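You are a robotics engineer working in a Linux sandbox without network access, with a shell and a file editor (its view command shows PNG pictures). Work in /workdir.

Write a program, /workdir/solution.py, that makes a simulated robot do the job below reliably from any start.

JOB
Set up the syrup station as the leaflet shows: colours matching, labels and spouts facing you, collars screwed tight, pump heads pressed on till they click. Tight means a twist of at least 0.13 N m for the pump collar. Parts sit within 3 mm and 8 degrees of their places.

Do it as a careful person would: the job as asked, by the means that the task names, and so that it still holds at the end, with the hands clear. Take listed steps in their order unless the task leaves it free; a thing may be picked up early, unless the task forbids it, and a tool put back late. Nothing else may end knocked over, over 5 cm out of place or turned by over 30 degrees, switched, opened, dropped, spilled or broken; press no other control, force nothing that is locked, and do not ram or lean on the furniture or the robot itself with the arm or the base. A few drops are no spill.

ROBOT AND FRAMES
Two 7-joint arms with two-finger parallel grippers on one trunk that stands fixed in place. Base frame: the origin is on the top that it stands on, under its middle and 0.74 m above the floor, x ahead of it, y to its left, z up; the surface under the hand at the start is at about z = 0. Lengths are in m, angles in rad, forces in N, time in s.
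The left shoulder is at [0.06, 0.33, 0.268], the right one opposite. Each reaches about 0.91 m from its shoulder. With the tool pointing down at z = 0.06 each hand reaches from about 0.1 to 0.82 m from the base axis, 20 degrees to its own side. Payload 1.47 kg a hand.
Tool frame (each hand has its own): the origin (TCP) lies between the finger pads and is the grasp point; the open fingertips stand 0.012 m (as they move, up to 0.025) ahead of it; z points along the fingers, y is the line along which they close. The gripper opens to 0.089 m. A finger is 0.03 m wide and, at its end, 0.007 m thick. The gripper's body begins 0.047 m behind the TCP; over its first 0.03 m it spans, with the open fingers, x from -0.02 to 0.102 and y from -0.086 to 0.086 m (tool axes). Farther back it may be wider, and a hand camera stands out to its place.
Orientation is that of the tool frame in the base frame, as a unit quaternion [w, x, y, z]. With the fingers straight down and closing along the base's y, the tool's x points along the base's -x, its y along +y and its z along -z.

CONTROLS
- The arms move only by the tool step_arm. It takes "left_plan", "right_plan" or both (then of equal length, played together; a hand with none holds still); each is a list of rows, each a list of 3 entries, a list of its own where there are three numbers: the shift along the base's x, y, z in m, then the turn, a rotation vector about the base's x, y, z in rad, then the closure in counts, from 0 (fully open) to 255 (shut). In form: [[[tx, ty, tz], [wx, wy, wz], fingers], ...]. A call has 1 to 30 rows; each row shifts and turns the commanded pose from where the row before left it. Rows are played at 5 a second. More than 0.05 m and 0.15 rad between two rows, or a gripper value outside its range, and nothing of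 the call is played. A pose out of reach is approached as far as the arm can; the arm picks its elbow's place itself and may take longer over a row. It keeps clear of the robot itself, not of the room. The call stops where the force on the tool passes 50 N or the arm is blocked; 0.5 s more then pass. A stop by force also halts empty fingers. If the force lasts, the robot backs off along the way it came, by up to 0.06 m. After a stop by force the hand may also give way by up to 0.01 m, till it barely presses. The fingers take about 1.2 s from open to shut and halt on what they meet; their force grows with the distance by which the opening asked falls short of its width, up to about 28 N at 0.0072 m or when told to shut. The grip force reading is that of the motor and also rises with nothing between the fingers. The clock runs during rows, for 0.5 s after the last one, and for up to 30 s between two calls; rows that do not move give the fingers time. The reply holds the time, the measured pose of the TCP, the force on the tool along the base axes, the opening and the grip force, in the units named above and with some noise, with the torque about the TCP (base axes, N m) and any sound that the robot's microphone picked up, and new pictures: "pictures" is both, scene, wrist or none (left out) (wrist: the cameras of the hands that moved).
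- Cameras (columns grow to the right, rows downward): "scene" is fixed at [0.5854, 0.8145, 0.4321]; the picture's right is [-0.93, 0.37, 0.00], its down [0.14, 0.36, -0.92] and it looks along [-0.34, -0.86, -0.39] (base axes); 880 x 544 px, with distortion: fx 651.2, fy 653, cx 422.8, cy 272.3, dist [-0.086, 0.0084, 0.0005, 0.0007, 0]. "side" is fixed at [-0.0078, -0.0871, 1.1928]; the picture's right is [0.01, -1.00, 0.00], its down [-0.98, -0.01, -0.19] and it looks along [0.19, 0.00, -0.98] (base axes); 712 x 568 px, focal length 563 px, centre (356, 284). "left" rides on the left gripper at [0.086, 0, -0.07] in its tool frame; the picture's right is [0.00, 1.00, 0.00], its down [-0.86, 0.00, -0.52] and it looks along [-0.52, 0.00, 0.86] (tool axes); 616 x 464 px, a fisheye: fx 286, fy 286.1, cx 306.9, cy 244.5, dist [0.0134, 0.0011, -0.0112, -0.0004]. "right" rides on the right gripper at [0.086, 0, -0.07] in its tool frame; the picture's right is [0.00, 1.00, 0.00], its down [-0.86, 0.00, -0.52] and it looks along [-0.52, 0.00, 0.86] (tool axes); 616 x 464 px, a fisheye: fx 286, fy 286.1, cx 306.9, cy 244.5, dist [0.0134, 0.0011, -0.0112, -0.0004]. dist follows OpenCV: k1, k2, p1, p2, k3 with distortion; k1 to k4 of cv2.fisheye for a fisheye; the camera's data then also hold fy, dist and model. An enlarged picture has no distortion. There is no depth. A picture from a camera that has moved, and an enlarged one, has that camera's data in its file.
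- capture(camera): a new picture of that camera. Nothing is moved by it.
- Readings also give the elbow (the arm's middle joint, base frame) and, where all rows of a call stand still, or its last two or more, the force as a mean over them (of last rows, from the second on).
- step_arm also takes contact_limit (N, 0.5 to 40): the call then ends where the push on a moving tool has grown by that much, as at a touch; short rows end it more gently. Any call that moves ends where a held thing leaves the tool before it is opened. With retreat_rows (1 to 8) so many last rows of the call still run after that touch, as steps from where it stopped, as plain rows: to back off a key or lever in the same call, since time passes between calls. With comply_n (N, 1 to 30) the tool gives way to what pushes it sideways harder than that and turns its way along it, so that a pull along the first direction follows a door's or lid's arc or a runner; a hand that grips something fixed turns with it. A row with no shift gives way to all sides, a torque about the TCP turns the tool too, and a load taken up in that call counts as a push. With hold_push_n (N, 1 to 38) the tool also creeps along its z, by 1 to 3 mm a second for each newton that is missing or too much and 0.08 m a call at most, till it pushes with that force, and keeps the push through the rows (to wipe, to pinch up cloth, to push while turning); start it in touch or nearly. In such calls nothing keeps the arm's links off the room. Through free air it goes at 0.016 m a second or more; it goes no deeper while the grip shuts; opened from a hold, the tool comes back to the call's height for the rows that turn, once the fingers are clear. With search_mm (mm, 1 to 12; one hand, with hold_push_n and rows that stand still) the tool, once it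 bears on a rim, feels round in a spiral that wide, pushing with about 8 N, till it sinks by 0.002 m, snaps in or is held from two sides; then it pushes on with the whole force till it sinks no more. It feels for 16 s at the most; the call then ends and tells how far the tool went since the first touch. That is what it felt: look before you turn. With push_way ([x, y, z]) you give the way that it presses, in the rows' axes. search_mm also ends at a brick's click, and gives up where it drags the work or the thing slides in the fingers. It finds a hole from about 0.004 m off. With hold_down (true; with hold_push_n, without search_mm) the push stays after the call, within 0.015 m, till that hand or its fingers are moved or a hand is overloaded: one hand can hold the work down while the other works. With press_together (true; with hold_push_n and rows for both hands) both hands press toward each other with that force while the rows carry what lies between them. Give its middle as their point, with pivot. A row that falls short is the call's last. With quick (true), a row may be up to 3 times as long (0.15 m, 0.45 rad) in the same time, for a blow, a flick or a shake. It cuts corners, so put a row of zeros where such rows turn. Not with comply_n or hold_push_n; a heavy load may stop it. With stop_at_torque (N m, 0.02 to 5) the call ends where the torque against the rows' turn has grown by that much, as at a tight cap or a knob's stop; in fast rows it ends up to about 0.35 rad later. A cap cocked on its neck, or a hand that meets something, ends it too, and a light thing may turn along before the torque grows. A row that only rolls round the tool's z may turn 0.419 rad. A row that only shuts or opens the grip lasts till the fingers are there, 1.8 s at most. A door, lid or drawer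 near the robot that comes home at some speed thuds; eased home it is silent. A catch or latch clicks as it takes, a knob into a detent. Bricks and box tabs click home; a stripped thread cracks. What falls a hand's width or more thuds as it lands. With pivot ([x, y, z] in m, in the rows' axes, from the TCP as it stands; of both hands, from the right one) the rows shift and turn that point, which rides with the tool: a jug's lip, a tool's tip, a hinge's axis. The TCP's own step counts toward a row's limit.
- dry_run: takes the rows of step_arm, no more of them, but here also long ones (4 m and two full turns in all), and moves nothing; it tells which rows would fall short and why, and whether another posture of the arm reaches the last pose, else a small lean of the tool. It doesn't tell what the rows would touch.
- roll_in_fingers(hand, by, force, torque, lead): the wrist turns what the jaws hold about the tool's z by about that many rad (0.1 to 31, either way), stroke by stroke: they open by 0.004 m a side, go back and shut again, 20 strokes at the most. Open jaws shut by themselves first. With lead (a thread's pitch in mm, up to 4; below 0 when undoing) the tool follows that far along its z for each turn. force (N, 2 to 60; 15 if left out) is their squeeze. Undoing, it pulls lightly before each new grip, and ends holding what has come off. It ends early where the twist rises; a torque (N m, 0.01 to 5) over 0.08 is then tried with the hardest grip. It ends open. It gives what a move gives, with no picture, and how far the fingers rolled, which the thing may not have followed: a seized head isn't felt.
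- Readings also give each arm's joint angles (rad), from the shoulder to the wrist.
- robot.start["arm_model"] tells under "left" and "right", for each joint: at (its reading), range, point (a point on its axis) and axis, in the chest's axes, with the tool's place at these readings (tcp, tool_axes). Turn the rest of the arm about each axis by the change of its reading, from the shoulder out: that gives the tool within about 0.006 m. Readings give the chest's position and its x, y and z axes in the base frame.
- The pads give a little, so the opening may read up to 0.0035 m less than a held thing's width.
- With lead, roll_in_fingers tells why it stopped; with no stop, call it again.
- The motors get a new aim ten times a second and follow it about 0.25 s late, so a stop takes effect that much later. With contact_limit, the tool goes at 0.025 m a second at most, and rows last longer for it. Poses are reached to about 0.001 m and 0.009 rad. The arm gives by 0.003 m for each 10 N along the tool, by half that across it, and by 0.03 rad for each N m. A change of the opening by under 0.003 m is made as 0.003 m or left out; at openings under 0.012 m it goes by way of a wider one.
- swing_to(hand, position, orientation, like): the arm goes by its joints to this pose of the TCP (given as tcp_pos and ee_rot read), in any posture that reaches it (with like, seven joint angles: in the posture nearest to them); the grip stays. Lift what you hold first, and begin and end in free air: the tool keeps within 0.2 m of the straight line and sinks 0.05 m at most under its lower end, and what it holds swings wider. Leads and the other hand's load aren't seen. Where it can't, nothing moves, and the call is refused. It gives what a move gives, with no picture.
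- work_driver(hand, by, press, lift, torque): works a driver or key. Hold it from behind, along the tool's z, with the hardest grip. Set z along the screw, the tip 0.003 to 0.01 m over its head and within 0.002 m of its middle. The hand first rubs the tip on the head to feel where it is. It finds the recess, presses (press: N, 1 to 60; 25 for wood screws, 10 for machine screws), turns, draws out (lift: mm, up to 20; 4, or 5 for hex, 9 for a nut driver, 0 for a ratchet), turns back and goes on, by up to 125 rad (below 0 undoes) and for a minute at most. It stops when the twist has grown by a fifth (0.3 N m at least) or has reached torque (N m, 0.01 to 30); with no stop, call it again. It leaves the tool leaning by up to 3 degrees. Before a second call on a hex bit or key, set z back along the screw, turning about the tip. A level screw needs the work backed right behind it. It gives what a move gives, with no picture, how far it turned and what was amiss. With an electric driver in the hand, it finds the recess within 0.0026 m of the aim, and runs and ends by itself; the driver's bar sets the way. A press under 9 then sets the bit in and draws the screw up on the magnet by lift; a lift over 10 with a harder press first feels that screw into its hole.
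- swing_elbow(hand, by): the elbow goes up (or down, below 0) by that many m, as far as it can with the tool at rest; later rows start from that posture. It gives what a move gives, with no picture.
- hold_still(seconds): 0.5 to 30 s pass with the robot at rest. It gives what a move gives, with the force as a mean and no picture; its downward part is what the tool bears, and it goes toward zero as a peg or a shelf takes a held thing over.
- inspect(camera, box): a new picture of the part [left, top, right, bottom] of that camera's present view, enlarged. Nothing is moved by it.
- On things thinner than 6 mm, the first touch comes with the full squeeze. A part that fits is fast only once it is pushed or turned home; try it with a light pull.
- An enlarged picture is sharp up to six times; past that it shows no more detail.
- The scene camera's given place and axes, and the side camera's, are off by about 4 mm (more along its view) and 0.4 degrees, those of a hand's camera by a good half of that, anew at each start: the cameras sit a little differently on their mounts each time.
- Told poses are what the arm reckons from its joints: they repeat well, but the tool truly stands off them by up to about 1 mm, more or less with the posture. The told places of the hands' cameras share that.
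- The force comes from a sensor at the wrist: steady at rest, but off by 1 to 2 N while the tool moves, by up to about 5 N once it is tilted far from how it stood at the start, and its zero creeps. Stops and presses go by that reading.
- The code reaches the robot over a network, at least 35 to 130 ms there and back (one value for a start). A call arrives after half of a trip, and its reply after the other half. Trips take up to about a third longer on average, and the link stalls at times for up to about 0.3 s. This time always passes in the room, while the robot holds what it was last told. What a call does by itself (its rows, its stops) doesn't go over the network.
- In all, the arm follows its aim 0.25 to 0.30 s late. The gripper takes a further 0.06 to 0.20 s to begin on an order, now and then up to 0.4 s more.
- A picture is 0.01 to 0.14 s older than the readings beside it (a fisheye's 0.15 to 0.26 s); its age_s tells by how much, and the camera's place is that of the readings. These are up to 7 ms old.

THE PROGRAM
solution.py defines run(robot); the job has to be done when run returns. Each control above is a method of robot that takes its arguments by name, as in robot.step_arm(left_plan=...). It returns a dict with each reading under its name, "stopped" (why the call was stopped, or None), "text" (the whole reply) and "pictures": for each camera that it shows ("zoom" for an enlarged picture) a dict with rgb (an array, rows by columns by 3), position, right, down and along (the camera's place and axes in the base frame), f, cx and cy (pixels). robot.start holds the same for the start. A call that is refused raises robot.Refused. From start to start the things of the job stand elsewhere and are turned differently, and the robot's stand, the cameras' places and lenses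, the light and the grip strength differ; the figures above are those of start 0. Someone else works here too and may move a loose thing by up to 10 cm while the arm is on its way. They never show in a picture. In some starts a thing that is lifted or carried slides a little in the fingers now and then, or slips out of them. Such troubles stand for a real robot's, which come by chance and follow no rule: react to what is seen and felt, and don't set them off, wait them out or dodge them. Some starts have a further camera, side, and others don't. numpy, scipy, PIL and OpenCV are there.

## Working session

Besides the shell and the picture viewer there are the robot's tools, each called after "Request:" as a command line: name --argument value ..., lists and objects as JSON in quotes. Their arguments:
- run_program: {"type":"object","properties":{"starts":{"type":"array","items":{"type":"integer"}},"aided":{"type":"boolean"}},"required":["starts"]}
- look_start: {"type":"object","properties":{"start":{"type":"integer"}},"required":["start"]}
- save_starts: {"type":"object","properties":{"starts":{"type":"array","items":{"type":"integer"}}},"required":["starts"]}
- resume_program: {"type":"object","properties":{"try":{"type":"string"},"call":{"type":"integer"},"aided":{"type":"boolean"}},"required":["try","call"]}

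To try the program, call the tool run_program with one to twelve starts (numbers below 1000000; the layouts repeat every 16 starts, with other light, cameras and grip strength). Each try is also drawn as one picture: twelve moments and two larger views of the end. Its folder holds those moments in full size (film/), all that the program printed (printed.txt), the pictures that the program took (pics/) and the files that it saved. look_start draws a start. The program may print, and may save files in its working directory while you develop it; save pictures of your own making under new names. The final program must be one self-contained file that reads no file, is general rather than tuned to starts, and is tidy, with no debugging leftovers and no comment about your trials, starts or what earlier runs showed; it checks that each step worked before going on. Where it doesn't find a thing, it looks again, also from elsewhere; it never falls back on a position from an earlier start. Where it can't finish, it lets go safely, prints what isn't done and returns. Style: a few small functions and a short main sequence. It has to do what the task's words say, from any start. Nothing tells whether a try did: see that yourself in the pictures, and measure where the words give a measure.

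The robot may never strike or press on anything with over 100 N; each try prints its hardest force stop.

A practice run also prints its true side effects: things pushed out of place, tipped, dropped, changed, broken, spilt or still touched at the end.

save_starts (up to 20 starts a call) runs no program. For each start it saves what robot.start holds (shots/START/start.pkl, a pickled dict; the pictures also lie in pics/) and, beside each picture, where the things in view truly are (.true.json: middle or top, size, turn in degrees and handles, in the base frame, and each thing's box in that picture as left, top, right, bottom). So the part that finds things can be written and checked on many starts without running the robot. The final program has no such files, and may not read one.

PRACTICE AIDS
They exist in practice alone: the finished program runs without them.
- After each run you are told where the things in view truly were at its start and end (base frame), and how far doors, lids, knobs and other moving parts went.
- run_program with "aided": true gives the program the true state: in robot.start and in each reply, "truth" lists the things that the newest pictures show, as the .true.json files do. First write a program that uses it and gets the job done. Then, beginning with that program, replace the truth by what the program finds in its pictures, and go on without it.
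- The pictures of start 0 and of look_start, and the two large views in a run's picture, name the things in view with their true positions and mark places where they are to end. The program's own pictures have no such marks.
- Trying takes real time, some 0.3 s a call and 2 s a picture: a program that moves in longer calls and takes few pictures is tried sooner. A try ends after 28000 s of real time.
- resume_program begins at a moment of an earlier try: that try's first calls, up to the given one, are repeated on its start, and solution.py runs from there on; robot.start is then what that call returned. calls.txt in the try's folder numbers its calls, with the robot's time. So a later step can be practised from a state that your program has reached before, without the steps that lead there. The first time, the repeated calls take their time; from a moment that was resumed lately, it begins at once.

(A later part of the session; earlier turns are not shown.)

```bash
. /workdir/dev/env; cd /workdir; cat src/6_*.py src/7_*.py
```

```text
# ---------------------------------------------------------------- finding things

FLAT = np.array([0.008, 0.008, 0, 0, 0, 0.08])
# Ways in which a part may sit between the jaws: its tilt, its scatter, and how much better it has to suit the picture.
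SLIDES = [(0, [0.0015, 0.001, 0.001, 0.003, 0.006, 0.005], 0), (0, [0.004, 0.001, 0.005, 0.003, 0.006, 0.005], 0.05)] + [
    (tilt, [0.004, 0.001, 0.005, 0.01, 0.08, 0.015], 0.1 + 0.1 * abs(tilt)) for tilt in (0, 0.25, -0.25, 0.5, -0.5)]
MOUNT_SLOP = np.array([0.002, 0.002, 0.004, 0.005, 0.005, 0.005])
SURE = {"pan": 0.6, "grate": 0.62, "bottle": 0.56, "collar": 0.66, "head": 0.6}  # the share of an outline that has to be found
REVERSED = [pose(yaw=np.pi)]
LOOKALIKES = {"rack": REVERSED, "stand": REVERSED, "grate": [pose(y=0.014), pose(y=-0.014)],
              "bottle": [pose(yaw=np.pi / 6), pose(yaw=-np.pi / 6)]}
PALM = Solid((-29, -54, -150), (25, 54, -47))
LABEL = np.array([[(-0.0285, y, z) for y in np.linspace(-0.015, 0.015, 11)] for z in np.arange(0.02, 0.09, 0.001)])
CELLS = np.array(list(product(np.arange(-0.14, 0.8, 0.04), np.arange(-0.86, 0.87, 0.04), [0.02])))


def photograph(scene, arm):
    arm.settle()
    picture = scene.robot.capture(camera=arm.side)["pictures"][arm.side]
    hand = [solid.grown(1.5) for solid in hand_solids(arm.width)[:7]] + [PALM]
    blinds = [solid.moved(arm.tool) for solid in hand] + arm.links(arm.joints)[:-7] + scene.partner(arm)
    return View(picture, camera_pose(picture) @ arm.mount_error, MAST + COLUMNS + blinds)


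def enlarge(scene, arm, view, thing, T):
    """The part of the view round a thing at pose T, enlarged where that helps."""
    pixels = np.clip(view.project(apply(T, skin_of(thing.kind))), 0, view.size)
    middle, half = (pixels.min(0) + pixels.max(0)) / 2, max(0.55 * np.ptp(pixels, axis=0).max() + 14, 45)
    if half > 190:
        return view
    box = np.clip(np.r_[middle - half, middle + half], 0, np.tile(view.size, 2)).astype(int)
    picture = scene.robot.inspect(camera=arm.side, box=box.tolist())["pictures"]["zoom"]
    return View(picture, view.camera @ inverse(camera_pose(view.picture)) @ camera_pose(picture), view.blinds, view.camera)


def readings(scene, thing, T):
    """The poses that a thing which seems to be at T may have: resting there, turned another way, or the other way up."""
    if thing.placed or thing is scene.leaflet or thing.is_seat(T) or thing.kind == "pump" and upright(T):
        return [T]
    rest = rest_of(thing.kind, T).pose
    spot, board = T @ inverse(rest), scene.stand.solids()[:1] if thing.kind in ("collar", "head", "pump") else []
    spot = pose(*spot[:2, 3], 0.01 if board and gap(spot[:3, 3] * [1, 1, 0], board) < 0.003 else 0, heading(spot))
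    if abs(rest[2, 2]) < 0.5:
        return [spot @ rest, spot @ REVERSED[0] @ rest]
    flips = [other.pose for other in RESTS[thing.kind] if other.pose[2, 2] * rest[2, 2] < -0.5 and (thing.upset or thing.kind == "head")]
    return [spot @ shift @ way for way in [rest, *flips] for shift in [np.eye(4), *LOOKALIKES.get(thing.kind, ())]]


def match(scene, view, thing, T, freedom=FLAT):
    """The pose near T at which a resting thing suits the picture best, and the share of its outline found there."""
    fits = [fit([view], thing, start, freedom, scene.cover(thing))[:2] for start in readings(scene, thing, T)]
    return max(fits, key=lambda result: result[1] + 0.06 * (thing.found and result is fits[0]))


def locate(scene, arm, view, thing, T, freedom=FLAT, bar=0):
    """Measures a thing near the pose T in an enlarged picture. Tells whether it is there."""
    T, share = match(scene, enlarge(scene, arm, view, thing, T), thing, T, freedom)
    if there := share > max(SURE.get(thing.kind, 0.5) * (0.8 if thing.found else 1), bar):
        scene.update(thing, T)
        thing.share = share
    return there


def guesses(scene, view, thing):
    """Poses that are worth a closer look for a missing thing."""
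    if thing is scene.leaflet:
        wide = np.array([0.03, 0.04, 0, 0, 0, 0.1])
        return [match(scene, view, thing, scene.rack.pose @ pose(0.29, y), wide)[0] for y in (0, -0.09, 0.09)]
    poses = [] if thing.pose is None else [thing.pose]
    if thing.setbacks and thing.base.found:
        poses.append(thing.loose())
    rests = [rest.pose for rest in RESTS[thing.kind] if upright(rest.pose) or thing.upset and abs(rest.pose[2, 2]) < 0.5]
    if thing.kind == "pump":
        poses, rests = poses + [scene.stand.pose @ holder for holder in HOLDERS if scene.stand.found], rests[1:]
    area = [] if thing is scene.rack else [WORK_AREA.moved(scene.rack.pose)]
    for rest in rests:
        poses += [T for T in spots(view, thing, rest, scene.cover(thing)) if not area or gap(T[:3, 3], area) < 0][:4]
    return poses


def in_sight(scene, view, thing, T):
    """How much of a thing at pose T the view shows, if no other thing is known to be there."""
    holders = thing.bases() if thing.is_seat(T) else [scene.stand] if thing.kind == "pump" else []
    riders = [other for other in scene.things if other.placed and thing in other.bases()]
    skin, others = apply(T, skin_of(thing.kind)), scene.cover(thing, *holders, *riders, *scene.pumps * (thing is scene.stand))
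    return view.shows(skin, others).mean() * (gap(skin, MAST + others).min() > -0.004)


def look_for(scene, arm, view, thing):
    """Searches one picture for a missing thing."""
    matches = [match(scene, view, thing, guess) for guess in guesses(scene, view, thing)]
    for T, share in sorted(matches, key=lambda result: -result[1])[:4]:
        if share > 0.4 and in_sight(scene, view, thing, T) > 0.6 and locate(scene, arm, view, thing, T):
            thing.placed, thing.faces = thing.is_seat(thing.pose), dict.fromkeys(FACES * (thing.kind == "bottle"), 0)
            return


def suspects(bottle):
    """The turns of those faces of a bottle that may still bear its label, the likeliest first."""
    ranked = sorted(bottle.faces, key=lambda turn: -bottle.faces[turn])
    return [turn for turn in ranked if bottle.faces[turn] > bottle.faces[ranked[0]] - 0.25]


def readable(scene, view, bottle):
    """Those suspects among a bottle's faces that the view shows well."""
    faces = {turn: bottle.pose @ pose(yaw=turn) for turn in suspects(bottle)}
    return [turn for turn, face in faces.items()
            if -(ray := view.eye - apply(face, LABEL[40])[5]) @ face[:3, 0] > 0.27 * norm(ray)
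            and view.shows(apply(face, LABEL[15::10, ::2]), scene.cover(bottle)).mean() > 0.85]


def label_contrast(view, bottle, turn):
    """How much whiter the label's two bands are on a bottle's face than the colour below and between them."""
    rows = sample(view.tone("white") - view.tone(bottle.tone), view.project(apply(bottle.pose @ pose(yaw=turn), LABEL)))
    return max(min(np.percentile(rows[k + 10:k + 24], 30), np.percentile(rows[k + 43:k + 54], 30))
               - max(rows[k:k + 5].mean(), np.percentile(rows[k + 26:k + 41], 25)) for k in range(0, 16, 2))


def take_label(bottle):
    """Turns a bottle's frame to the face that most likely bears its label."""
    bottle.pose, bottle.faces = bottle.pose @ pose(yaw=suspects(bottle)[0]), {}


def read_label(scene, arm, view, bottle):
    """Weighs the faces that the view shows, till only one is left."""
    if shown := readable(scene, view, bottle):
        view = enlarge(scene, arm, view, bottle, bottle.pose)
    for turn in shown:
        bottle.faces[turn] += label_contrast(view, bottle, turn) - 0.4
    if len(suspects(bottle)) == 1:
        take_label(bottle)


def unread(scene, things):
    return [thing for thing in things if thing.found and thing.faces and upright(thing.pose) and not scene.holder(thing)]


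def scan(scene, arm, view, things):
    """Searches one picture for the missing things, for a better measure of the roughly known ones, and for labels."""
    for thing in things:
        if not thing.found and (scene.rack.found or thing is scene.rack):
            look_for(scene, arm, view, thing)
        elif thing.found and thing.share < 0.75 and not thing.placed and thing.kind != "pump" and not scene.holder(thing):
            if norm(thing.pose[:3, 3] - view.eye) < 0.6 and in_sight(scene, view, thing, thing.pose) > 0.9:
                locate(scene, arm, view, thing, thing.pose, bar=thing.share)
    for bottle in unread(scene, things):
        read_label(scene, arm, view, bottle)


@cache
def viewpoints(arm):
    """Joint angles from which this hand can look over the table, and the views that it would have."""
    tools = np.array([downward(x, y, VIEW_HEIGHT, yaw) for x, y, yaw in product(
        np.arange(-0.1, 0.6, 0.12), np.arange(-0.66, 0.67, 0.12), np.arange(8) * np.pi / 4)])
    joints, slack = arm.solve(tools, arm.posture(tools, 0))
    blinds = [MAST + COLUMNS + [solid.moved(tool) for solid in hand_solids(OPEN)[:-2]] + arm.links(angles)[:-7]
              for tool, angles in zip(tools[slack > 0.25], joints[slack > 0.25])]
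    return joints[slack > 0.25], [View(arm.lens, tool @ arm.mount, blind) for tool, blind in zip(tools[slack > 0.25], blinds)]


def choose_view(scene, arms, worth, used):
    """Takes one of the arms to the viewpoint, not yet used, whose view is worth most."""
    options = []
    for arm in arms:
        joints, views = viewpoints(arm)
        room = arm.gaps(joints, outer_skin(arm)[::5], scene.fixtures() + scene.solids([arm.load]) + scene.parked.get(arm, [])).min(1)
        options += [(worth(view) * (1 if arm is scene.active else 0.7), arm, angles, view)
                    for angles, view, free in zip(joints, views, room > 0.04) if free and view not in used]
    for _, arm, angles, view in sorted(options, key=lambda option: -option[0])[:12]:
        used.append(view)
        if take_turn(scene, arm, angles):
            return
    raise Failed("there is no way to a place to look from")


def sought(scene, things):
    """How much each cell of the table is worth looking at for these things: most where they were last seen."""
    weights = np.zeros(len(CELLS))
    area = block(200, 400, -1000, 1000, at=pose(0.3)) if scene.rack.pose is None else WORK_AREA.moved(scene.rack.pose)
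    for thing in things:
        if not thing.found:
            near = scene.rack.pose @ pose(0.29) if thing is scene.leaflet and scene.rack.found else thing.pose
            weights += 0.002 + (0 if near is None else 0.02 * (norm(CELLS[:, :2] - near[:2, 3], axis=1) < 0.15))
    return weights * (area.distance(CELLS) < 0)


def survey(scene, things, used):
    """Looks from a dozen places at most, till the things are found and the bottles' labels read."""
    interest = np.ones(len(CELLS))
    for _ in range(12):
        if all(thing.found for thing in things) and not unread(scene, things):
            return
        view = photograph(scene, scene.active)
        scan(scene, scene.active, view, things)
        cover, bottles = scene.cover(), unread(scene, things)
        covered = lambda view: view.shows(CELLS, cover) * np.clip(3.5 - 5 * norm(CELLS - view.eye, axis=1), 0, 1)
        interest *= 1 - 0.85 * covered(view)
        weights = interest * sought(scene, things)
        if bottles or weights.any():
            choose_view(scene, scene.arms, lambda view: covered(view) @ weights + sum(
                len(readable(scene, view, bottle)) / len(suspects(bottle)) * (0.8 - norm(bottle.pose[:3, 3] - view.eye))
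                for bottle in bottles), used)
    for bottle in unread(scene, things):
        take_label(bottle)


def find(scene, things):
    """Searches the table for those of the things that are missing, several times over if need be."""
    used = []
    for attempt in range(4):
        survey(scene, things, used)
        if not (missing := [thing for thing in things if not thing.found]):
            return
        print("Looking again for: " + ", ".join(map(str, missing)))
        for thing in things:  # it may have fallen over, or one thing may have been taken for another
            thing.upset, thing.share = thing.upset or thing in missing, 0
            thing.found &= attempt != 1 or thing.placed or thing.base is None or bool(scene.holder(thing))
    raise Stuck("not found: " + ", ".join(map(str, missing)))


def calibrate(scene, arm):
    """Measures how a hand's camera sits on its mount, from pictures of the rack taken from three sides."""
    rack, views, used = scene.rack, [], []
    for count in range(6):
        choose_view(scene, [arm], lambda view: 3 + view.shows(rack.skin()[::9]).mean() - norm(view.eye - rack.pose[:3, 3]) - sum(
            0.5 * max(view.mount[:3, 0] @ earlier.mount[:3, 0] + 0.3, 0) for earlier in views), used)
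        wide = photograph(scene, arm)
        views.append(enlarge(scene, arm, wide, rack, rack.pose))
        scan(scene, arm, wide, [scene.leaflet, scene.stand])
        T, share, error = fit(views[-3:], rack, rack.pose, FLAT, scene.cover(rack), slop=MOUNT_SLOP)
        if count >= 2 and share > 0.6:
            arm.mount_error, rack.share, scene.stand.share = error, share, 0
            return scene.update(rack, T)
    rack.found = False
    raise Failed(f"the {arm.side} camera can't be set by the rack")


def review(scene, arm, view):
    """Checks that the loose things round the hand are still where they were."""
    for thing in scene.things:
        loose = thing.found and not thing.placed and thing is not arm.load and thing.kind not in ("pump", "leaflet")
        if loose and norm(thing.skin()[:, :2] - arm.tool[:2, 3], axis=1).min() < 0.15:
            if view.shows(thing.skin(), scene.cover(thing)).mean() > 0.6:
                thing.found = (fit([view], thing, thing.pose, FLAT / 3, scene.cover(thing))[1] > 0.5
                               or locate(scene, arm, view, thing, thing.pose))
    if missing := [str(thing) for thing in scene.things if not thing.found]:
        raise Failed("no longer in its place: " + ", ".join(missing))


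def measure_load(scene, arm, view):
    """Measures how the held part sits: as it was last seen, as it was taken, or slid from there. Tells whether it showed."""
    thing, pads = arm.load, pose(z=fingertip(arm.width) - 0.006)
    view, best, best_share = enlarge(scene, arm, view, thing, thing.pose), None, 0.35
    ways = [(pads @ pose(pitch=tilt) @ inverse(pads) @ arm.first_grasp, *rest) for tilt, *rest in SLIDES]
    for grasp, scatter, handicap in ways + [(arm.grasp, SLIDES[0][1], 0.04)]:
        if best_share + handicap < 1:
            scatter = np.multiply(scatter, [1, 1, 1, 1, 1, 8 if thing.kind == "head" else 1])
            T, share, _ = fit([view], thing, arm.tool @ grasp, scatter, scene.cover(thing), arm.tool @ pads)
            if share - handicap > best_share:
                best, best_share = T, share - handicap
    if best is not None:
        thing.pose, arm.grasp = best, inverse(arm.tool) @ best
    return best is not None


# ---------------------------------------------------------------- choosing an arm, a grip and a way down

TOPS = {"pan": 0.004, "grate": 0.02, "head": 0.0275}  # where the shut fingertips meet a part's middle
ENTRY = {"pan": 0.002, "grate": 0.002, "bottle": 0.032, "pump": 0.088, "collar": 0.044, "head": 0.002}
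PITCHES = (0, 0.25, -0.25, 0.4, -0.4, 0.55, -0.55, 0.7, -0.7)
SHIFTS = np.array([(0, 0, 0)] + [(reach * np.cos(angle), reach * np.sin(angle), 0)
                                 for reach in (0.05, 0.11) for angle in np.arange(8) * np.pi / 4])
SWIVELS = np.array([0, 0.5, -0.5, 1, -1])
DETOUR = 4  # the cost of setting a part down on its way

Way = namedtuple("Way", "cost arm at grip depth hover joints")
NO_WAY = Way(np.inf, *[None] * 6)


def cheapest(ways):
    return min(ways, key=lambda way: way.cost, default=NO_WAY)


def grips(hold, pitches=PITCHES, frame=np.eye(4)):
    """Tool poses for a hold in the part's frame, each with its cost, the plainest first."""
    options = []
    for pitch, (ahead, aside), yaw in product(pitches, hold.places, np.radians(hold.yaws)):
        pads = pose(yaw=yaw) @ downward(ahead, aside, hold.tips + 0.008 * np.cos(pitch) + 0.015 * abs(np.sin(pitch)), 0, pitch)
        cost = (12 if ahead else 2.5) * abs(pitch) + 12 * abs(ahead) + (ahead > 0)
        options.append((cost, frame @ pads @ pose(z=0.008 - fingertip(hold.width))))
    return sorted(options, key=lambda option: option[0])


def approach(scene, arm, thing, at, grip, widths, depth):
    """The best way down to a grip on a thing at a pose: from free air to depth above it, then straight down."""
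    tool, part = at @ grip, apply(at, skin_of(thing.kind))
    if norm(tool[:2, 3] - SHOULDERS[arm.side]) > 0.88:
        return NO_WAY
    nest = [] if misfit(at, thing.goal(), 0.025, np.pi) else thing.bases()
    hand = np.vstack([hand_skin(width) for width in widths])
    strangers = scene.fixtures() + scene.parked[arm] + scene.solids([thing, *nest])
    obstacles = strangers + [solid for base in nest for solid in base.solids()]
    own = [solid.moved(at) for solid in SHAPES[thing.kind]]
    if gaps(apply(tool, hand)[None], obstacles).min() < 0.002:
        return NO_WAY
    if arm.load is not thing and gap(apply(tool, hand_skin(max(widths))), own).min() < 0.001:
        return NO_WAY

    lift = max(scene.free_height() + sag(thing) - min(part[:, 2].min(), tool[2, 3] - 0.025), depth)
    paths = np.tile(tool, (len(SHIFTS), 5, 1, 1))
    paths[..., :3, 3] += np.array([1, 0.67, 0.33, 0, 0])[:, None] * (SHIFTS[:, None] + [0, 0, lift - depth])
    paths[:, :4, 2, 3] += depth
    seeds = np.vstack([arm.posture(paths[:, 0], swivel) for swivel in SWIVELS])
    hovers, slack = arm.solve(np.tile(paths[:, 0], (len(SWIVELS), 1, 1)), seeds)
    lows, low_slack = arm.solve(np.tile(tool, (len(SWIVELS), 1, 1)), hovers[::len(SHIFTS)])
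    lows, slack = lows.repeat(len(SHIFTS), 0), np.minimum(slack, low_slack.repeat(len(SHIFTS)))
    repeats = sum(np.exp(-norm((tool - T)[:3] * [0.5, 0.5, 0.5, 12]) ** 2) for used, T in scene.tried if used is arm)
    costs = (3 * np.maximum(0.5 - slack, 0) + 0.08 * np.abs(lows[:, 6]) + 0.5 * np.abs(hovers[:, 2])
             + 5 * np.tile(norm(SHIFTS, axis=1), len(SWIVELS)) + 1.5 * repeats)
    costs[(slack < 0.05) | (np.abs(hovers - lows).max(1) > 1.5)] = np.inf

    bearing = gaps(part[None], obstacles)[0] < 0.003
    bearing[0] = bearing[len(strangers):] = True
    best = NO_WAY
    for index in np.argsort(costs)[:30]:
        if costs[index] >= best.cost:
            break
        path = paths[index % len(SHIFTS)]
        room = np.minimum(gaps(apply(path, hand), obstacles), arm.link_gaps(np.linspace(hovers[index], lows[index], 5), obstacles))
        carried = gaps(apply(path[:4] @ inverse(tool), part), obstacles).min(0)
        carried[1:1 + len(BARRED)] += 0.02  # a part may come nearer to a column than a hand
        carried[len(strangers):] += 0.02 * thing.placed
        room = np.minimum(room.min(0), carried)
        cost = costs[index] + 2 * norm(np.maximum(1 - room[~bearing] / 0.02, 0) ** 2)
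        if room.min() > 0.002 and cost < best.cost:
            best = Way(cost, arm, at, grip, depth, path[0], hovers[index])
    return best


def way_in(scene, arm, thing, grip):
    """The best way to bring a part to its place, with this grip on it."""
    hold, depth = HOLDS[thing.kind], 0.025 + ENTRY[thing.kind]
    seats = (raised(thing.goal(), hold.spare) @ turn for turn in turns(thing.kind))
    return cheapest(approach(scene, arm, thing, seat, grip, (hold.width, hold.release), depth) for seat in seats)


def counter_grip(kind, grip, width):
    """The plainest usual grip on a part that keeps clear of a hand which already has this grip on it, if there is one."""
    hold, giver = HOLDS[kind], [solid.moved(grip) for solid in hand_solids(width)]
    taker = np.vstack([hand_skin(hold.width), hand_skin(hold.opening)])
    return next((T for _, T in grips(hold, [0]) if gap(apply(T, taker), giver).min() > 0.003), None)


def onward_cost(scene, arm, thing, rest, grip):
    """What it costs to bring a part to its place from this grip: by way of the other hand if it is not upright."""
    if not upright(rest.pose):
        arm, grip = scene.other(arm), counter_grip(thing.kind, grip, rest.hold.width)
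    if grip is None:
        return np.inf
    cost = way_in(scene, arm, thing, grip).cost
    return cost if cost < np.inf else DETOUR + 10 * (thing.kind == "pump")


def way_to_pick(scene, thing, at):
    """The best way to pick a part up from a pose, counting what it then costs to bring it to its place."""
    rest, best, onward = rest_of(thing.kind, at), NO_WAY, {}
    hold, depth = rest.hold, 0.1 if thing.kind == "pump" and upright(at) else 0.035
    for (cost, grip), arm in product(grips(hold, frame=inverse(rest.pose)), scene.arms):
        if cost >= best.cost:
            break
        way = approach(scene, arm, thing, at, grip, (hold.width, hold.opening), depth)
        cost += way.cost + (0 if arm is scene.active else 0.2)
        if cost < best.cost:
            key = arm, min(tuple((turn @ grip).round(3).flat) for turn in turns(thing.kind))
            onward[key] = onward.get(key) or onward_cost(scene, arm, thing, rest, grip)
            best = cheapest([best, way._replace(cost=cost + onward[key])])
    return best


def way_to_work(scene, thing, hold):
    """The best way to come straight down on a part that is in its place."""
    return cheapest(approach(scene, arm, thing, thing.pose, grip, (hold.width, hold.opening), 0.03)
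                    for (_, grip), arm in product(grips(hold, [0]), scene.arms))


def way_to_set_down(scene, arm):
    """A way to put the held part down where it can be taken with a better grip: a pump in the stand, others on the table."""
    thing, (rest, hold), area = arm.load, arm.rest, WORK_AREA.moved(scene.rack.pose)
    places = [pose(x, y, 0, yaw) @ rest for x, y, _ in sorted(CELLS[::3], key=lambda cell: np.hypot(cell[0] - 0.25, cell[1]))
              for yaw in FACES]
    others, depth = TRUNK + scene.solids([thing]), 0.025
    if thing.kind == "pump" and upright(rest):
        places = [scene.stand.pose @ holder @ turn for turn in turns("pump") for holder in HOLDERS]
        others, depth = TRUNK + scene.solids([thing, scene.stand]), depth + ENTRY["pump"]
    free = (at for at in places if gap(part := apply(at, skin_of(thing.kind)), others).min() > 0.035 > area.distance(part).max() + 0.08)
    ways = (approach(scene, arm, thing, at, inverse(arm.grasp), (hold.width, hold.release), depth) for at in islice(free, 240))
    best = NO_WAY
    for way in islice((way for way in ways if way.cost < np.inf), 8):
        best = cheapest([best, way._replace(cost=way.cost + min(way_to_pick(scene, thing, way.at).cost, 10))])
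        if best.cost < 3:
            break
    return best


def any_posture(scene, arm, tool):
    """The easiest joint angles that hold the tool at a pose in free air, and their cost."""
    seeds = arm.posture(np.tile(tool, (60, 1, 1)), 0)
    seeds[:, 4:] = np.random.default_rng(0).uniform([-2.5, 0.3, -3], [2.5, 2.5, 3], (60, 3))
    joints, slack = arm.solve(np.tile(tool, (60, 1, 1)), seeds)
    room = arm.gaps(joints, hand_skin(OPEN)[::3], scene.fixtures() + scene.solids([arm.load])).min(1)
    costs = np.where((slack > 0.3) & (room > 0.03), norm(joints[:, [1, 4, 6]], axis=1), np.inf)
    return joints[costs.argmin()], costs.min()


def meeting(scene, giver, grip):
    """Joint angles for both arms at which the other hand stands 0.08 m short of this grip on the giver's load."""
    taker, options = scene.other(giver), []
    for x, roll, turn in product((0.26, 0.34), (np.copysign(np.pi / 2, SHOULDERS[giver.side][1]), 0), FACES):
        at = pose(x, 0, 0.4 if roll else 0.33, roll=roll) @ pose(yaw=turn)
        give, cost = any_posture(scene, giver, at @ inverse(giver.grasp))
        take, more = any_posture(scene, taker, at @ grip @ pose(z=-0.08))
        if taker.gaps(take[None], hand_skin(OPEN)[::3], giver.body(give, BERTH)).min() > 0.005:
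            options.append((cost + more, give, take))
    cost, give, take = min(options, key=lambda option: option[0], default=(np.inf, None, None))
    if cost == np.inf:
        raise Failed(f"there is no room to turn the {giver.load} over")
    return give, take
```

```bash
. /workdir/dev/env; cd /workdir; cat src/8_*.py src/9_*.py; cat dev/harness.py dev/resume.py
```

```text
# ---------------------------------------------------------------- handling

def go_over(scene, thing, way, opening=None):
    """Takes the hand to the top of its way down, and checks that the rest of the way is in reach and clear."""
    if way.cost == np.inf:
        raise Failed(f"there is no room to handle the {thing}")
    arm, tool = way.arm, way.at @ way.grip
    scene.tried.append((arm, tool))
    if opening is not None:
        arm.jaws(opening)
    if not take_turn(scene, arm, way.joints):
        raise Failed(f"there is no way to the {thing}")
    rows = arm.rows_between(arm.aim, raised(tool, way.depth), 0.03) + arm.rows_between(raised(tool, way.depth), tool, 0.03)
    if "every row is in reach" not in scene.robot.dry_run(**{f"{arm.side}_plan": rows})["text"]:
        raise Failed(f"the {arm.side} hand can't get down to the {thing}")
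    scene.tried.pop()
    view = photograph(scene, arm)
    if arm.load and measure_load(scene, arm, view) and misfit(inverse(arm.grasp), way.grip, 0.008, 0.08):
        raise Failed(f"the {thing} has slid between the jaws")
    review(scene, arm, view)
    scene.tried.append((arm, tool))
    arm.way_out = way


def lower(arm, target, step=0.005):
    if not arm.move(target, step, contact_limit=6):
        raise Failed(f"the {arm.side} hand was stopped on its way down")


def holding(arm):
    return abs(arm.width - arm.rest.hold.width) < min(0.005, 0.6 * arm.rest.hold.width)


def notice_loss(arm):
    """Takes note of a part that is no longer between the jaws."""
    if arm.load and not holding(arm):
        print(f"The {arm.load} has slipped out of the jaws.")
        arm.load.found, arm.load.upset = False, True
        arm.load.setbacks += 1
        let_go(arm, arm.rest.hold.opening)


def withdraw(arm):
    """Goes back up to free air, the way that the hand came down."""
    way, arm.way_out = arm.way_out, None
    notice_loss(arm)
    for _ in range(2 if way else 0):
        rise = max((way.at @ way.grip)[2, 3] + way.depth - arm.aim[2, 3], 0)
        arrived = arm.move(raised(arm.aim, rise), 0.01) and arm.move(way.hover, 0.025)
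        notice_loss(arm)
        if arrived:
            return


def reach(scene, thing, way, opening):
    """Brings the jaws to their place on a thing, after a close look at it."""
    arm, landmark = way.arm, thing.landmark()
    go_over(scene, thing, way, opening)
    lower(arm, raised(way.at @ way.grip, way.depth))
    if not (there := locate(scene, arm, photograph(scene, arm), landmark, landmark.pose, FLAT / 2)):
        scene.doubt(landmark)
    if not there or misfit(thing.pose, way.at, 0.012, 0.2):
        raise Failed(f"the {thing} is not where it was")
    lower(arm, raised(thing.pose @ way.grip, way.depth))
    lower(arm, raised(thing.pose @ way.grip, 0.012))
    lower(arm, thing.pose @ way.grip, 0.003)


def square_up(arm):
    """Turns the jaws till they lie flat on a bottle's faces. Askew, they close less far."""
    hold, way, before = HOLDS["bottle"], 1, np.inf
    for _ in range(4):
        askew = (arm.width - hold.width) / 0.035
        if not 0.025 < askew < 0.4:
            return
        way, before = way if askew < before else -way, askew
        arm.jaws(hold.opening)
        arm.move(arm.aim @ arm.grasp @ pose(yaw=way * min(askew, 0.15)) @ inverse(arm.grasp), 0.01)
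        arm.jaws(hold.width - 0.012)


def grip(arm, thing, rest):
    arm.load, arm.rest, arm.patience = thing, rest, thing.setbacks + 2
    arm.grasp = arm.first_grasp = inverse(arm.aim) @ thing.pose
    arm.jaws(max(rest.hold.width - 0.012, 0))
    if thing.kind == "bottle" and upright(thing.pose):
        square_up(arm)
    if not holding(arm):
        let_go(arm, rest.hold.opening)
        raise Failed(f"the jaws missed the {thing}")


def let_go(arm, opening):
    arm.load = None
    arm.jaws(opening)


def pick(scene, thing):
    way, rest = way_to_pick(scene, thing, thing.pose), rest_of(thing.kind, thing.pose)
    reach(scene, thing, way, rest.hold.opening)
    grip(way.arm, thing, rest)
    thing.placed = False


def hand_over(scene, giver):
    """Passes a part that was not upright to the other hand, which takes it with the usual grip."""
    thing, taker = giver.load, scene.other(giver)
    rest, usual = RESTS[thing.kind][0], counter_grip(thing.kind, inverse(giver.first_grasp), giver.rest.hold.width)
    if usual is None or thing.setbacks > giver.patience:
        return set_down(scene, giver)
    give, take = meeting(scene, giver, usual)
    taker.jaws(rest.hold.opening)
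    if not (take_turn(scene, giver, give) and travel(scene, taker, take)):
        raise Failed(f"the hands can't meet to turn the {thing} over")
    measure_load(scene, giver, photograph(scene, giver))
    ready, target = taker.aim, thing.pose @ usual
    try:
        lower(taker, target @ pose(z=-0.03))
        lower(taker, target, 0.003)
        grip(taker, thing, rest)
        let_go(giver, giver.rest.hold.release)
        giver.move(giver.aim @ pose(z=-0.06), 0.005)
    finally:
        taker.move(ready, 0.005)
    scene.active = giver


def set_down(scene, arm):
    """Puts the held part down out of its place."""
    thing, way = arm.load, way_to_set_down(scene, arm)
    go_over(scene, thing, way)
    lower(arm, raised(way.at @ inverse(arm.grasp), way.depth))
    lower(arm, raised(way.at @ inverse(arm.grasp), 0.006))
    arm.move(raised(way.at @ inverse(arm.grasp), -0.002), 0.0015, contact_limit=5)
    let_go(arm, arm.rest.hold.release)
    thing.pose, thing.found = way.at, thing.setbacks <= arm.patience and not thing.faces


def line_up(scene, way):
    """Lines the held part up over its place, both seen in one picture. Gives the tool pose that seats it."""
    arm, thing, landmark = way.arm, way.arm.load, way.arm.load.base.landmark()
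    offset, target = inverse(thing.goal()) @ way.at, way.at @ inverse(arm.grasp)
    for _ in range(3):
        lower(arm, raised(target, way.depth))
        view = photograph(scene, arm)
        if not measure_load(scene, arm, view):
            raise Failed(f"the {thing} can't be made out between the jaws")
        if not locate(scene, arm, view, landmark, landmark.pose, FLAT / 3):
            scene.doubt(landmark)
            raise Failed(f"the {landmark} can't be made out under the {thing}")
        target = thing.goal() @ offset @ inverse(arm.grasp)
        if not misfit(raised(target, way.depth), arm.aim, 0.002, 0.03):
            break
    lower(arm, raised(target, way.depth))
    return target


def seat(arm, target):
    """Lowers the held part till the tool is at the target; where it meets a rim, it feels for the way in."""
    kind = arm.load.kind
    lower(arm, raised(target, ENTRY[kind] + 0.005))
    arm.move(raised(target, -0.002 * (kind not in TRAYS)), 0.003 if kind == "pump" else 0.002, contact_limit=6)
    high = lambda: kind not in TRAYS and arm.tool[2, 3] > target[2, 3] + (-0.001 if kind == "head" else 0.003)
    for options in ({"rows": 6}, {"search_mm": 4}):
        if high():
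            arm.push(14 if kind == "head" else 7, **options)
    if high() or arm.tool[2, 3] > target[2, 3] + 0.006:
        raise Failed(f"the {arm.load} did not go into its place")


def put(scene, arm):
    """Puts the held part in its place, or else down where it can be looked at and taken with a better grip."""
    thing = arm.load
    if thing.setbacks:
        measure_load(scene, arm, photograph(scene, arm))
    way = way_in(scene, arm, thing, inverse(arm.grasp))
    if thing.kind != "pump" and (way.cost > DETOUR + 1 or thing.setbacks > arm.patience or thing.faces) or way.cost == np.inf:
        return set_down(scene, arm)
    go_over(scene, thing, way)
    seat(arm, line_up(scene, way))
    let_go(arm, HOLDS[thing.kind].release)
    thing.pose, thing.placed = thing.loose(), True
    if thing.kind == "bottle":
        thing.faces = dict(zip(FACES, (0.2, 0, 0, 0)))
    if thing.kind not in TRAYS:
        check(scene, arm, thing)


def check(scene, arm, thing):
    """Makes sure by a picture from above that a part is at its place."""
    withdraw(arm)
    if not locate(scene, arm, photograph(scene, arm), thing, thing.pose, FLAT / 4) or not thing.is_seat(thing.pose):
        thing.found = thing.placed = scene.rack.found = False
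        thing.upset = True
        raise Failed(f"the {thing} does not sit right")


def poise(scene, thing):
    """Brings the shut fingertips to just above the middle of a part that is in its place. Gives the arm."""
    way = way_to_work(scene, thing, Hold(0, 0, 0, TOPS[thing.kind] + 0.013))
    reach(scene, thing, way, 0)
    return way.arm


def proud(arm, thing):
    """How far a part stands above its place, felt with the shut fingertips."""
    level = thing.goal()[2, 3] + TOPS[thing.kind] + fingertip(0)
    arm.move(raised(arm.aim, level - 0.004 - arm.aim[2, 3]), 0.001, contact_limit=4)
    return arm.tool[2, 3] - level


def bed_in(scene, tray):
    """Feels whether a tray lies flat in its place, and rubs it in if it has caught on the rim."""
    arm = poise(scene, tray)
    for search in (3, 5, 0):
        if (height := proud(arm, tray)) < 0.0018 or not search:
            break
        arm.push(6, search_mm=search)
        arm.move(raised(arm.aim, 0.006), 0.003)
    if not -0.003 < height < 0.0018:
        tray.pose, tray.placed = raised(tray.goal(), max(height, 0)), False
        raise Failed(f"the {tray} does not lie flat")


def screw(scene, collar):
    """Screws a collar down till it is tight."""
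    way = way_to_work(scene, collar, HOLDS["collar"])
    reach(scene, collar, way, HOLDS["collar"].opening)
    arm, start = way.arm, way.arm.tool[2, 3]
    reply = arm.read(scene.robot.roll_in_fingers(hand=arm.side, by=20, force=15, torque=0.2, lead=3))
    arm.aim = arm.tool
    arm.jaws(HOLDS["collar"].opening)
    collar.pose = raised(collar.pose, arm.tool[2, 3] - start)
    if "rose to the torque" not in str(reply["stopped"]) or collar.pose[2, 3] > collar.goal()[2, 3] + 0.002:
        raise Failed("a collar is not tight yet")


def align(scene, head):
    """Turns a head, where it sits, so that its spout comes round to the front."""
    way = way_to_work(scene, head, HOLDS["head"])
    reach(scene, head, way, HOLDS["head"].opening)
    arm, askew = way.arm, np.clip(heading(inverse(head.goal()) @ head.pose), -0.3, 0.3)
    grip(arm, head, RESTS["head"][0])
    arm.move(head.pose @ pose(yaw=-askew) @ inverse(arm.grasp), 0.01, stop_at_torque=0.5)
    let_go(arm, HOLDS["head"].release)
    check(scene, arm, head)


def press(scene, head):
    """Presses a head, harder and harder, till it clicks."""
    arm = poise(scene, head)
    if proud(arm, head) > 0.002:
        for force in (12, 22, 30, 38):
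            if "heard" in arm.push(force, 8):
                break
        arm.move(raised(arm.aim, 0.035), 0.005)
    height = proud(arm, head)
    head.pose = raised(head.pose, head.goal()[2, 3] + height - head.pose[2, 3])
    if height > 0.002:
        raise Failed(f"the {head} did not click")
    check(scene, arm, head)


# ---------------------------------------------------------------- the job

FINISHES = {"pan": bed_in, "grate": bed_in, "collar": screw, "head": press}


def get_bearings(scene):
    """Finds the rack and sets both hands' cameras by it."""
    for arm in scene.arms:
        arm.move(raised(arm.tool, max(VIEW_HEIGHT - arm.tool[2, 3], 0)))
    waiting = [scene.active, scene.other(scene.active)]
    for _ in range(6):
        with suppress(Failed):
            find(scene, [scene.rack])
            calibrate(scene, waiting[0])
            waiting.pop(0)
        if not waiting:
            return
    raise Stuck("the cameras can't be set by the rack")


def advance(scene, part):
    """Does the next thing that a part needs: into a hand, the right way up, into its place, fast."""
    find(scene, scene.things)
    if arm := scene.holder(part):
        (put if upright(arm.rest.pose) else hand_over)(scene, arm)
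    elif not part.sits():
        (align if part.placed and part.kind == "head" else pick)(scene, part)
    else:
        if part.kind in FINISHES:
            FINISHES[part.kind](scene, part)
        part.done = part.sits()


def do_step(scene, parts):
    """Does one step of the leaflet. A part that gives trouble is tried again after the others."""
    for _ in range(25 * len(parts)):
        part = min((part for part in parts if not part.done), key=lambda part: (not scene.holder(part), part.setbacks))
        try:
            advance(scene, part)
        except Failed as trouble:
            print(f"Trying again: {trouble}")
            part.setbacks += 1
        for arm in scene.arms:
            withdraw(arm)
        if part.done:
            scene.tried.clear()
        if all(part.done for part in parts):
            return
    raise Stuck(f"the {part} won't go into its place")


def finish(scene):
    """Puts down whatever is still held and takes the hands clear."""
    for arm in scene.arms:
        for _ in range(3):
            with suppress(Failed):
                if arm.load:
                    set_down(scene, arm)
            withdraw(arm)
        if arm.load:
            top = arm.aim
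            arm.move(raised(top, -top[2, 3]), 0.002, contact_limit=4)
            let_go(arm, arm.rest.hold.release)
            arm.move(top, 0.01)
    for arm in (scene.active, scene.other(scene.active)):
        with suppress(Failed):
            park(scene, arm)


def run(robot):
    scene = Scene(robot)
    try:
        get_bearings(scene)
        for parts in scene.steps:
            do_step(scene, parts)
    except Stuck as trouble:
        print(f"Stopped: {trouble}")
    finish(scene)
    left = [str(part) for parts in scene.steps for part in parts if not part.done]
    print("Not done: " + ", ".join(left) if left else "The syrup station is set up.")


# ======================================================== DEV HARNESS
import pickle, time, hashlib, traceback, base64, sys
np.set_printoptions(precision=1, suppress=True, linewidth=200)
KIND={'syrup rack':'rack','pump stand':'stand','leaflet':'leaflet','drip pan':'pan','drip grate':'grate','syrup pump':'pump','pump collar':'collar','pump head':'head'}
H=dict(calls=0,time=0,truth=[],fits=[],states={},scene=None,events=[])
def true_pose(t):
    k=KIND.get(t['name'],'bottle');T=pose(*t['centre'][:2],t['foot_top_z'][0],np.radians(t['yaw']+90))
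    if k=='head': T=T@pose(0.0225)
    if k=='pump': T=T@pose(z=0.088)
    return k,T
_print=print;LOG=open('log.txt','w');SUMMARY=[]
def log(*a): _print(f"[{H['calls']} {H['time']:.0f}s]",*a,file=LOG,flush=True)
def print(*a): log('***',*a);SUMMARY.append(f"[{H['calls']}] "+' '.join(map(str,a)).replace('Trying again: ',''))
def off_truth(thing,T):
    c=[(norm(U[:3,3]-T[:3,3]),U,t) for t in H['truth'] for k,U in [true_pose(t)] if k==thing.kind]
    if not c: return 'no truth'
    d,U,t=min(c,key=lambda x:x[0]);n=SYMMETRY.get(thing.kind,1);a=(heading(T)-heading(U)+np.pi/n)%(2*np.pi/n)-np.pi/n
    return f"err {(T-U)[:3,3]*1e3} "+(f"{np.degrees(a):.1f}deg " if n<12 else '')+(f"tilt {t['tilt']}" if t['tilt'] else '')+(' !!' if d>.003 and thing.kind!='leaflet' else '')
class Proxy:
    def __init__(s,r,start): s._r=r;s.start=start;s.Refused=r.Refused
    def __getattr__(s,name):
        f=getattr(s._r,name)
        def call(**k):
            H['calls']+=1
            try: r=f(**k)
            except s._r.Refused as e: H['calls']-=1;log('REFUSED',name,str(e)[:200],np.array(k.get('like',0))*10,np.array(k.get('position',0))*1e3);raise
            H['time']=r.get('time',H['time'])
            if 'hold_push_n' in k or name=='roll_in_fingers': log('PUSH',k.get('hold_push_n'),k.get('search_mm'),[np.array(r[a+'_tcp_pos'])*1e3 for a in('left','right') if a+'_plan' in k],[x for x in r['text'].split('\n') if not x.startswith(('left_','right_','chest','time'))],[np.array(r[a+'_contact_force']) for a in('left','right') if a+'_plan' in k])
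            if name=='swing_to' and (dev:=np.abs(np.array(r[k['hand']+'_joint angles'])-k['like']).max())>.15: log('SWING off by %.2f'%dev)
            if name=='capture' and 'truth' in r: H['truth']=r['truth']
            if r.get('stopped') or 'heard' in r or 'out of reach' in r['text'] or name=='dry_run' and 'every row' not in r['text']:
                log(name,'stopped:',str(r.get('stopped')).replace('the force on the tool changed by as much as was asked','touch').split(';')[0],'heard:',r.get('heard'),[np.array(r[a+'_contact_force']) for a in('left','right') if a+'_plan' in k and a+'_contact_force' in r],r['text'][:300] if name=='dry_run' or 'out of reach' in r['text'] else '')
            return r
        return call
def flat_solids(ss): return [(s.low,s.high,s.radius,s.at,s.profile) for s in ss]
def flat_view(v): return dict(pic={k:x for k,x in v.picture.items() if k!='rgb'},key=hashlib.md5(np.ascontiguousarray(v.picture['rgb']).tobytes()).hexdigest(),camera=v.camera,mount=v.mount,blinds=flat_solids(v.blinds))
_fit=fit
def fit(views,thing,start,freedom,others=(),pivot=None,slop=np.zeros(6)):
    r=_fit(views,thing,start,freedom,others,pivot,slop);who=[sys._getframe(i).f_code.co_name for i in range(1,7)]
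    H['fits'].append(dict(call=H['calls'],who=who,kind=thing.kind,colour=thing.colour,placed=thing.placed,views=[flat_view(v) for v in views],start=start,freedom=freedom,others=flat_solids(others),pivot=pivot,slop=slop,result=r,truth=H['truth']))
    H['last']=r
    return r
_photograph=photograph
def photograph(scene,arm):
    v=_photograph(scene,arm);H['events'].append(dict(call=H['calls'],view=flat_view(v),truth=H['truth'],who=sys._getframe(1).f_code.co_name,state=state_of(scene)));return v
_match=match
def match(*a,**k):
    H['match']=_match(*a,**k);return H['match']
_locate=locate
def locate(scene,arm,view,thing,T,*a,**k):
    ok=_locate(scene,arm,view,thing,T,*a,**k);U,share=H['match'][:2]
    log(' ',sys._getframe(1).f_code.co_name,'locate',arm.side[0],thing,'ok' if ok else 'NO',f'{share:.2f} at',U[:3,3]*1e3,'moved',(U-T)[:3,3]*1e3,off_truth(thing,U));return ok
_measure_load=measure_load
def measure_load(scene,arm,view,*a,**k):
    G=arm.grasp
    try: return _measure_load(scene,arm,view,*a,**k)
    finally:
        U=arm.load.pose;log('  load',arm.load,' '.join('%.2f'%f['result'][1] for f in H['fits'] if f['call']==H['calls'] and 'measure_load' in f['who'][:3]),'shift',(arm.grasp-G)[:3,3]*1e3,'turn',np.degrees(Rotation.from_matrix(arm.grasp[:3,:3]@G[:3,:3].T).as_rotvec()),'width %.1f'%(arm.width*1e3),off_truth(arm.load,U))
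def traced(name,before=None,after=None):
    f=globals()[name]
    def g(*a,**k):
        if before: log(name,before(*a,**k))
        t=time.process_time();r=f(*a,**k)
        if after: log(name,'->',after(r,*a,**k),'cpu %.1f'%(time.process_time()-t))
        return r
    globals()[name]=g
def way_text(w):
    if w.cost==np.inf: return 'NONE'
    T=w.at@w.grip;return f"{w.arm.side[0]} c{w.cost:.1f} pitch{np.degrees(np.arccos(min(1,-T[2,2]))):.0f} sw{w.joints[2]:.1f} sh{norm(w.hover[:2,3]-T[:2,3])*100:.0f} at {T[:3,3]*1e3}"
def state_of(S):
    ix=lambda t:None if t is None else S.things.index(t)
    return dict(things=[{k:(dict(v) if k=='faces' else v.copy() if isinstance(v,np.ndarray) else v) for k,v in vars(t).items() if k not in('base',)} for t in S.things],active=S.arms.index(S.active),
                arms=[dict(load=ix(a.load),**{k:getattr(a,k) for k in('closure','grasp','first_grasp','aim','mount','mount_error','tool','joints','width','patience')},rest=[r is a.rest for r in RESTS[a.load.kind]].index(True) if a.load else 0) for a in S.arms])
_advance=advance
def advance(scene,part):
    H['scene']=scene;H['states'][H['calls']]=state_of(scene);log('==== advance',part,scene.things.index(part),'cpu %.0f'%time.process_time(),'rss',H.get('rss'))
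    dump()
    if STOP and STOP(scene,part) or H['time']>LIMIT: raise KeyboardInterrupt
    return _advance(scene,part)
traced('go_over',lambda S,t,w,*a,**k:f'{t} {way_text(w)}')
traced('choose_view',None,lambda r,S,*a,**k:f'{S.active.side} {S.active.tool[:3,3]*1e3} yaw {np.degrees(heading(S.active.tool)):.0f}')
traced('calibrate',None,lambda r,S,a:f"{a.side} share {H['last'][1]:.2f} mount {a.mount_error[:3,3]*1e3} {Rotation.from_matrix(a.mount_error[:3,:3]).as_rotvec()*1e3} rack {off_truth(S.rack,S.rack.pose)}")
traced('read_label',None,lambda r,S,a,v,b:f"{b} faces {[round(float(x),2) for x in b.faces.values()]} "+(str([round(np.degrees(heading(inverse(true_pose(t)[1])@b.pose))) for t in H['truth'] if 'bottle' in t['name'] and norm(np.array(t['centre'][:2])-b.pose[:2,3])<.02]) if not b.faces else ''))
traced('grip',None,lambda r,a,t,x:f'width {a.width*1e3:.1f}')
traced('proud',None,lambda r,a,t:f'{t} {r*1e3:.1f} force {a.force}')
traced('seat',None,lambda r,a,T:f"tool-target {(a.tool-T)[:3,3]*1e3} force {a.force}")
STOP=None;RESUME=None;LIMIT=3600
def dump():
    import resource
    with open('log.pkl','ab') as f: pickle.dump(dict(fits=H['fits'],events=H['events'],states=H['states'],start=H['keep']),f)
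    H.update(fits=[],events=[],states={},rss=resource.getrusage(0).ru_maxrss//1024)
_run=run
def run(robot):
    start=robot.start
    if RESUME:
        saved=pickle.loads(base64.b64decode(RESUME));start=dict(saved['start'],**{k:v for k,v in robot.start.items() if k!='pictures'});H['calls']=saved['call']
    P=Proxy(robot,start);H['truth']=start.get('truth',[])
    keep={k:v for k,v in start.items() if k!='pictures'};keep['pictures']={c:dict(p,rgb=np.zeros_like(p['rgb'])[:,:,:0]) for c,p in start['pictures'].items() if c in('left','right')}
    H['keep']=keep
    try:
        if not RESUME: return _run(P)
        S=Scene(P);st=saved['state'];S.active=S.arms[st['active']]
        for t,d in zip(S.things,st['things']): vars(t).update({k:v for k,v in d.items() if k not in('tone','seat')})
        for a,d in zip(S.arms,st['arms']): vars(a).update(d);a.load=None if d['load'] is None else S.things[d['load']];a.rest=a.load and RESTS[a.load.kind][d['rest']]
        S.parked={S.other(a):a.body(berths(S,a)[0],BERTH) for a in S.arms}
        try:
            for parts in S.steps: do_step(S,parts)
        except Stuck as e: print('Stopped:',e)
        finish(S);print('left',[str(p) for ps in S.steps for p in ps if not p.done])
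    except KeyboardInterrupt: log('stop asked')
    except Exception: print(traceback.format_exc()[-1200:])
    finally:
        dump();log('end cpu %.0f'%time.process_time());_print(' | '.join(SUMMARY)[-700:])
"""usage: resume.py RUN CALL  -> /tmp/resume.py (append after harness)"""
import sys,pickle,base64
from logs import load_log
d=load_log(sys.argv[1]);c=int(sys.argv[2]);st=d['states'][c]
for t in st['things']: t['faces']=t['faces'] if isinstance(t['faces'],dict) else dict.fromkeys(t['faces'],0)
open('/tmp/resume.py','w').write('RESUME=%r\n'%base64.b64encode(pickle.dumps(dict(start=d['start'],call=c,state=st))))
```

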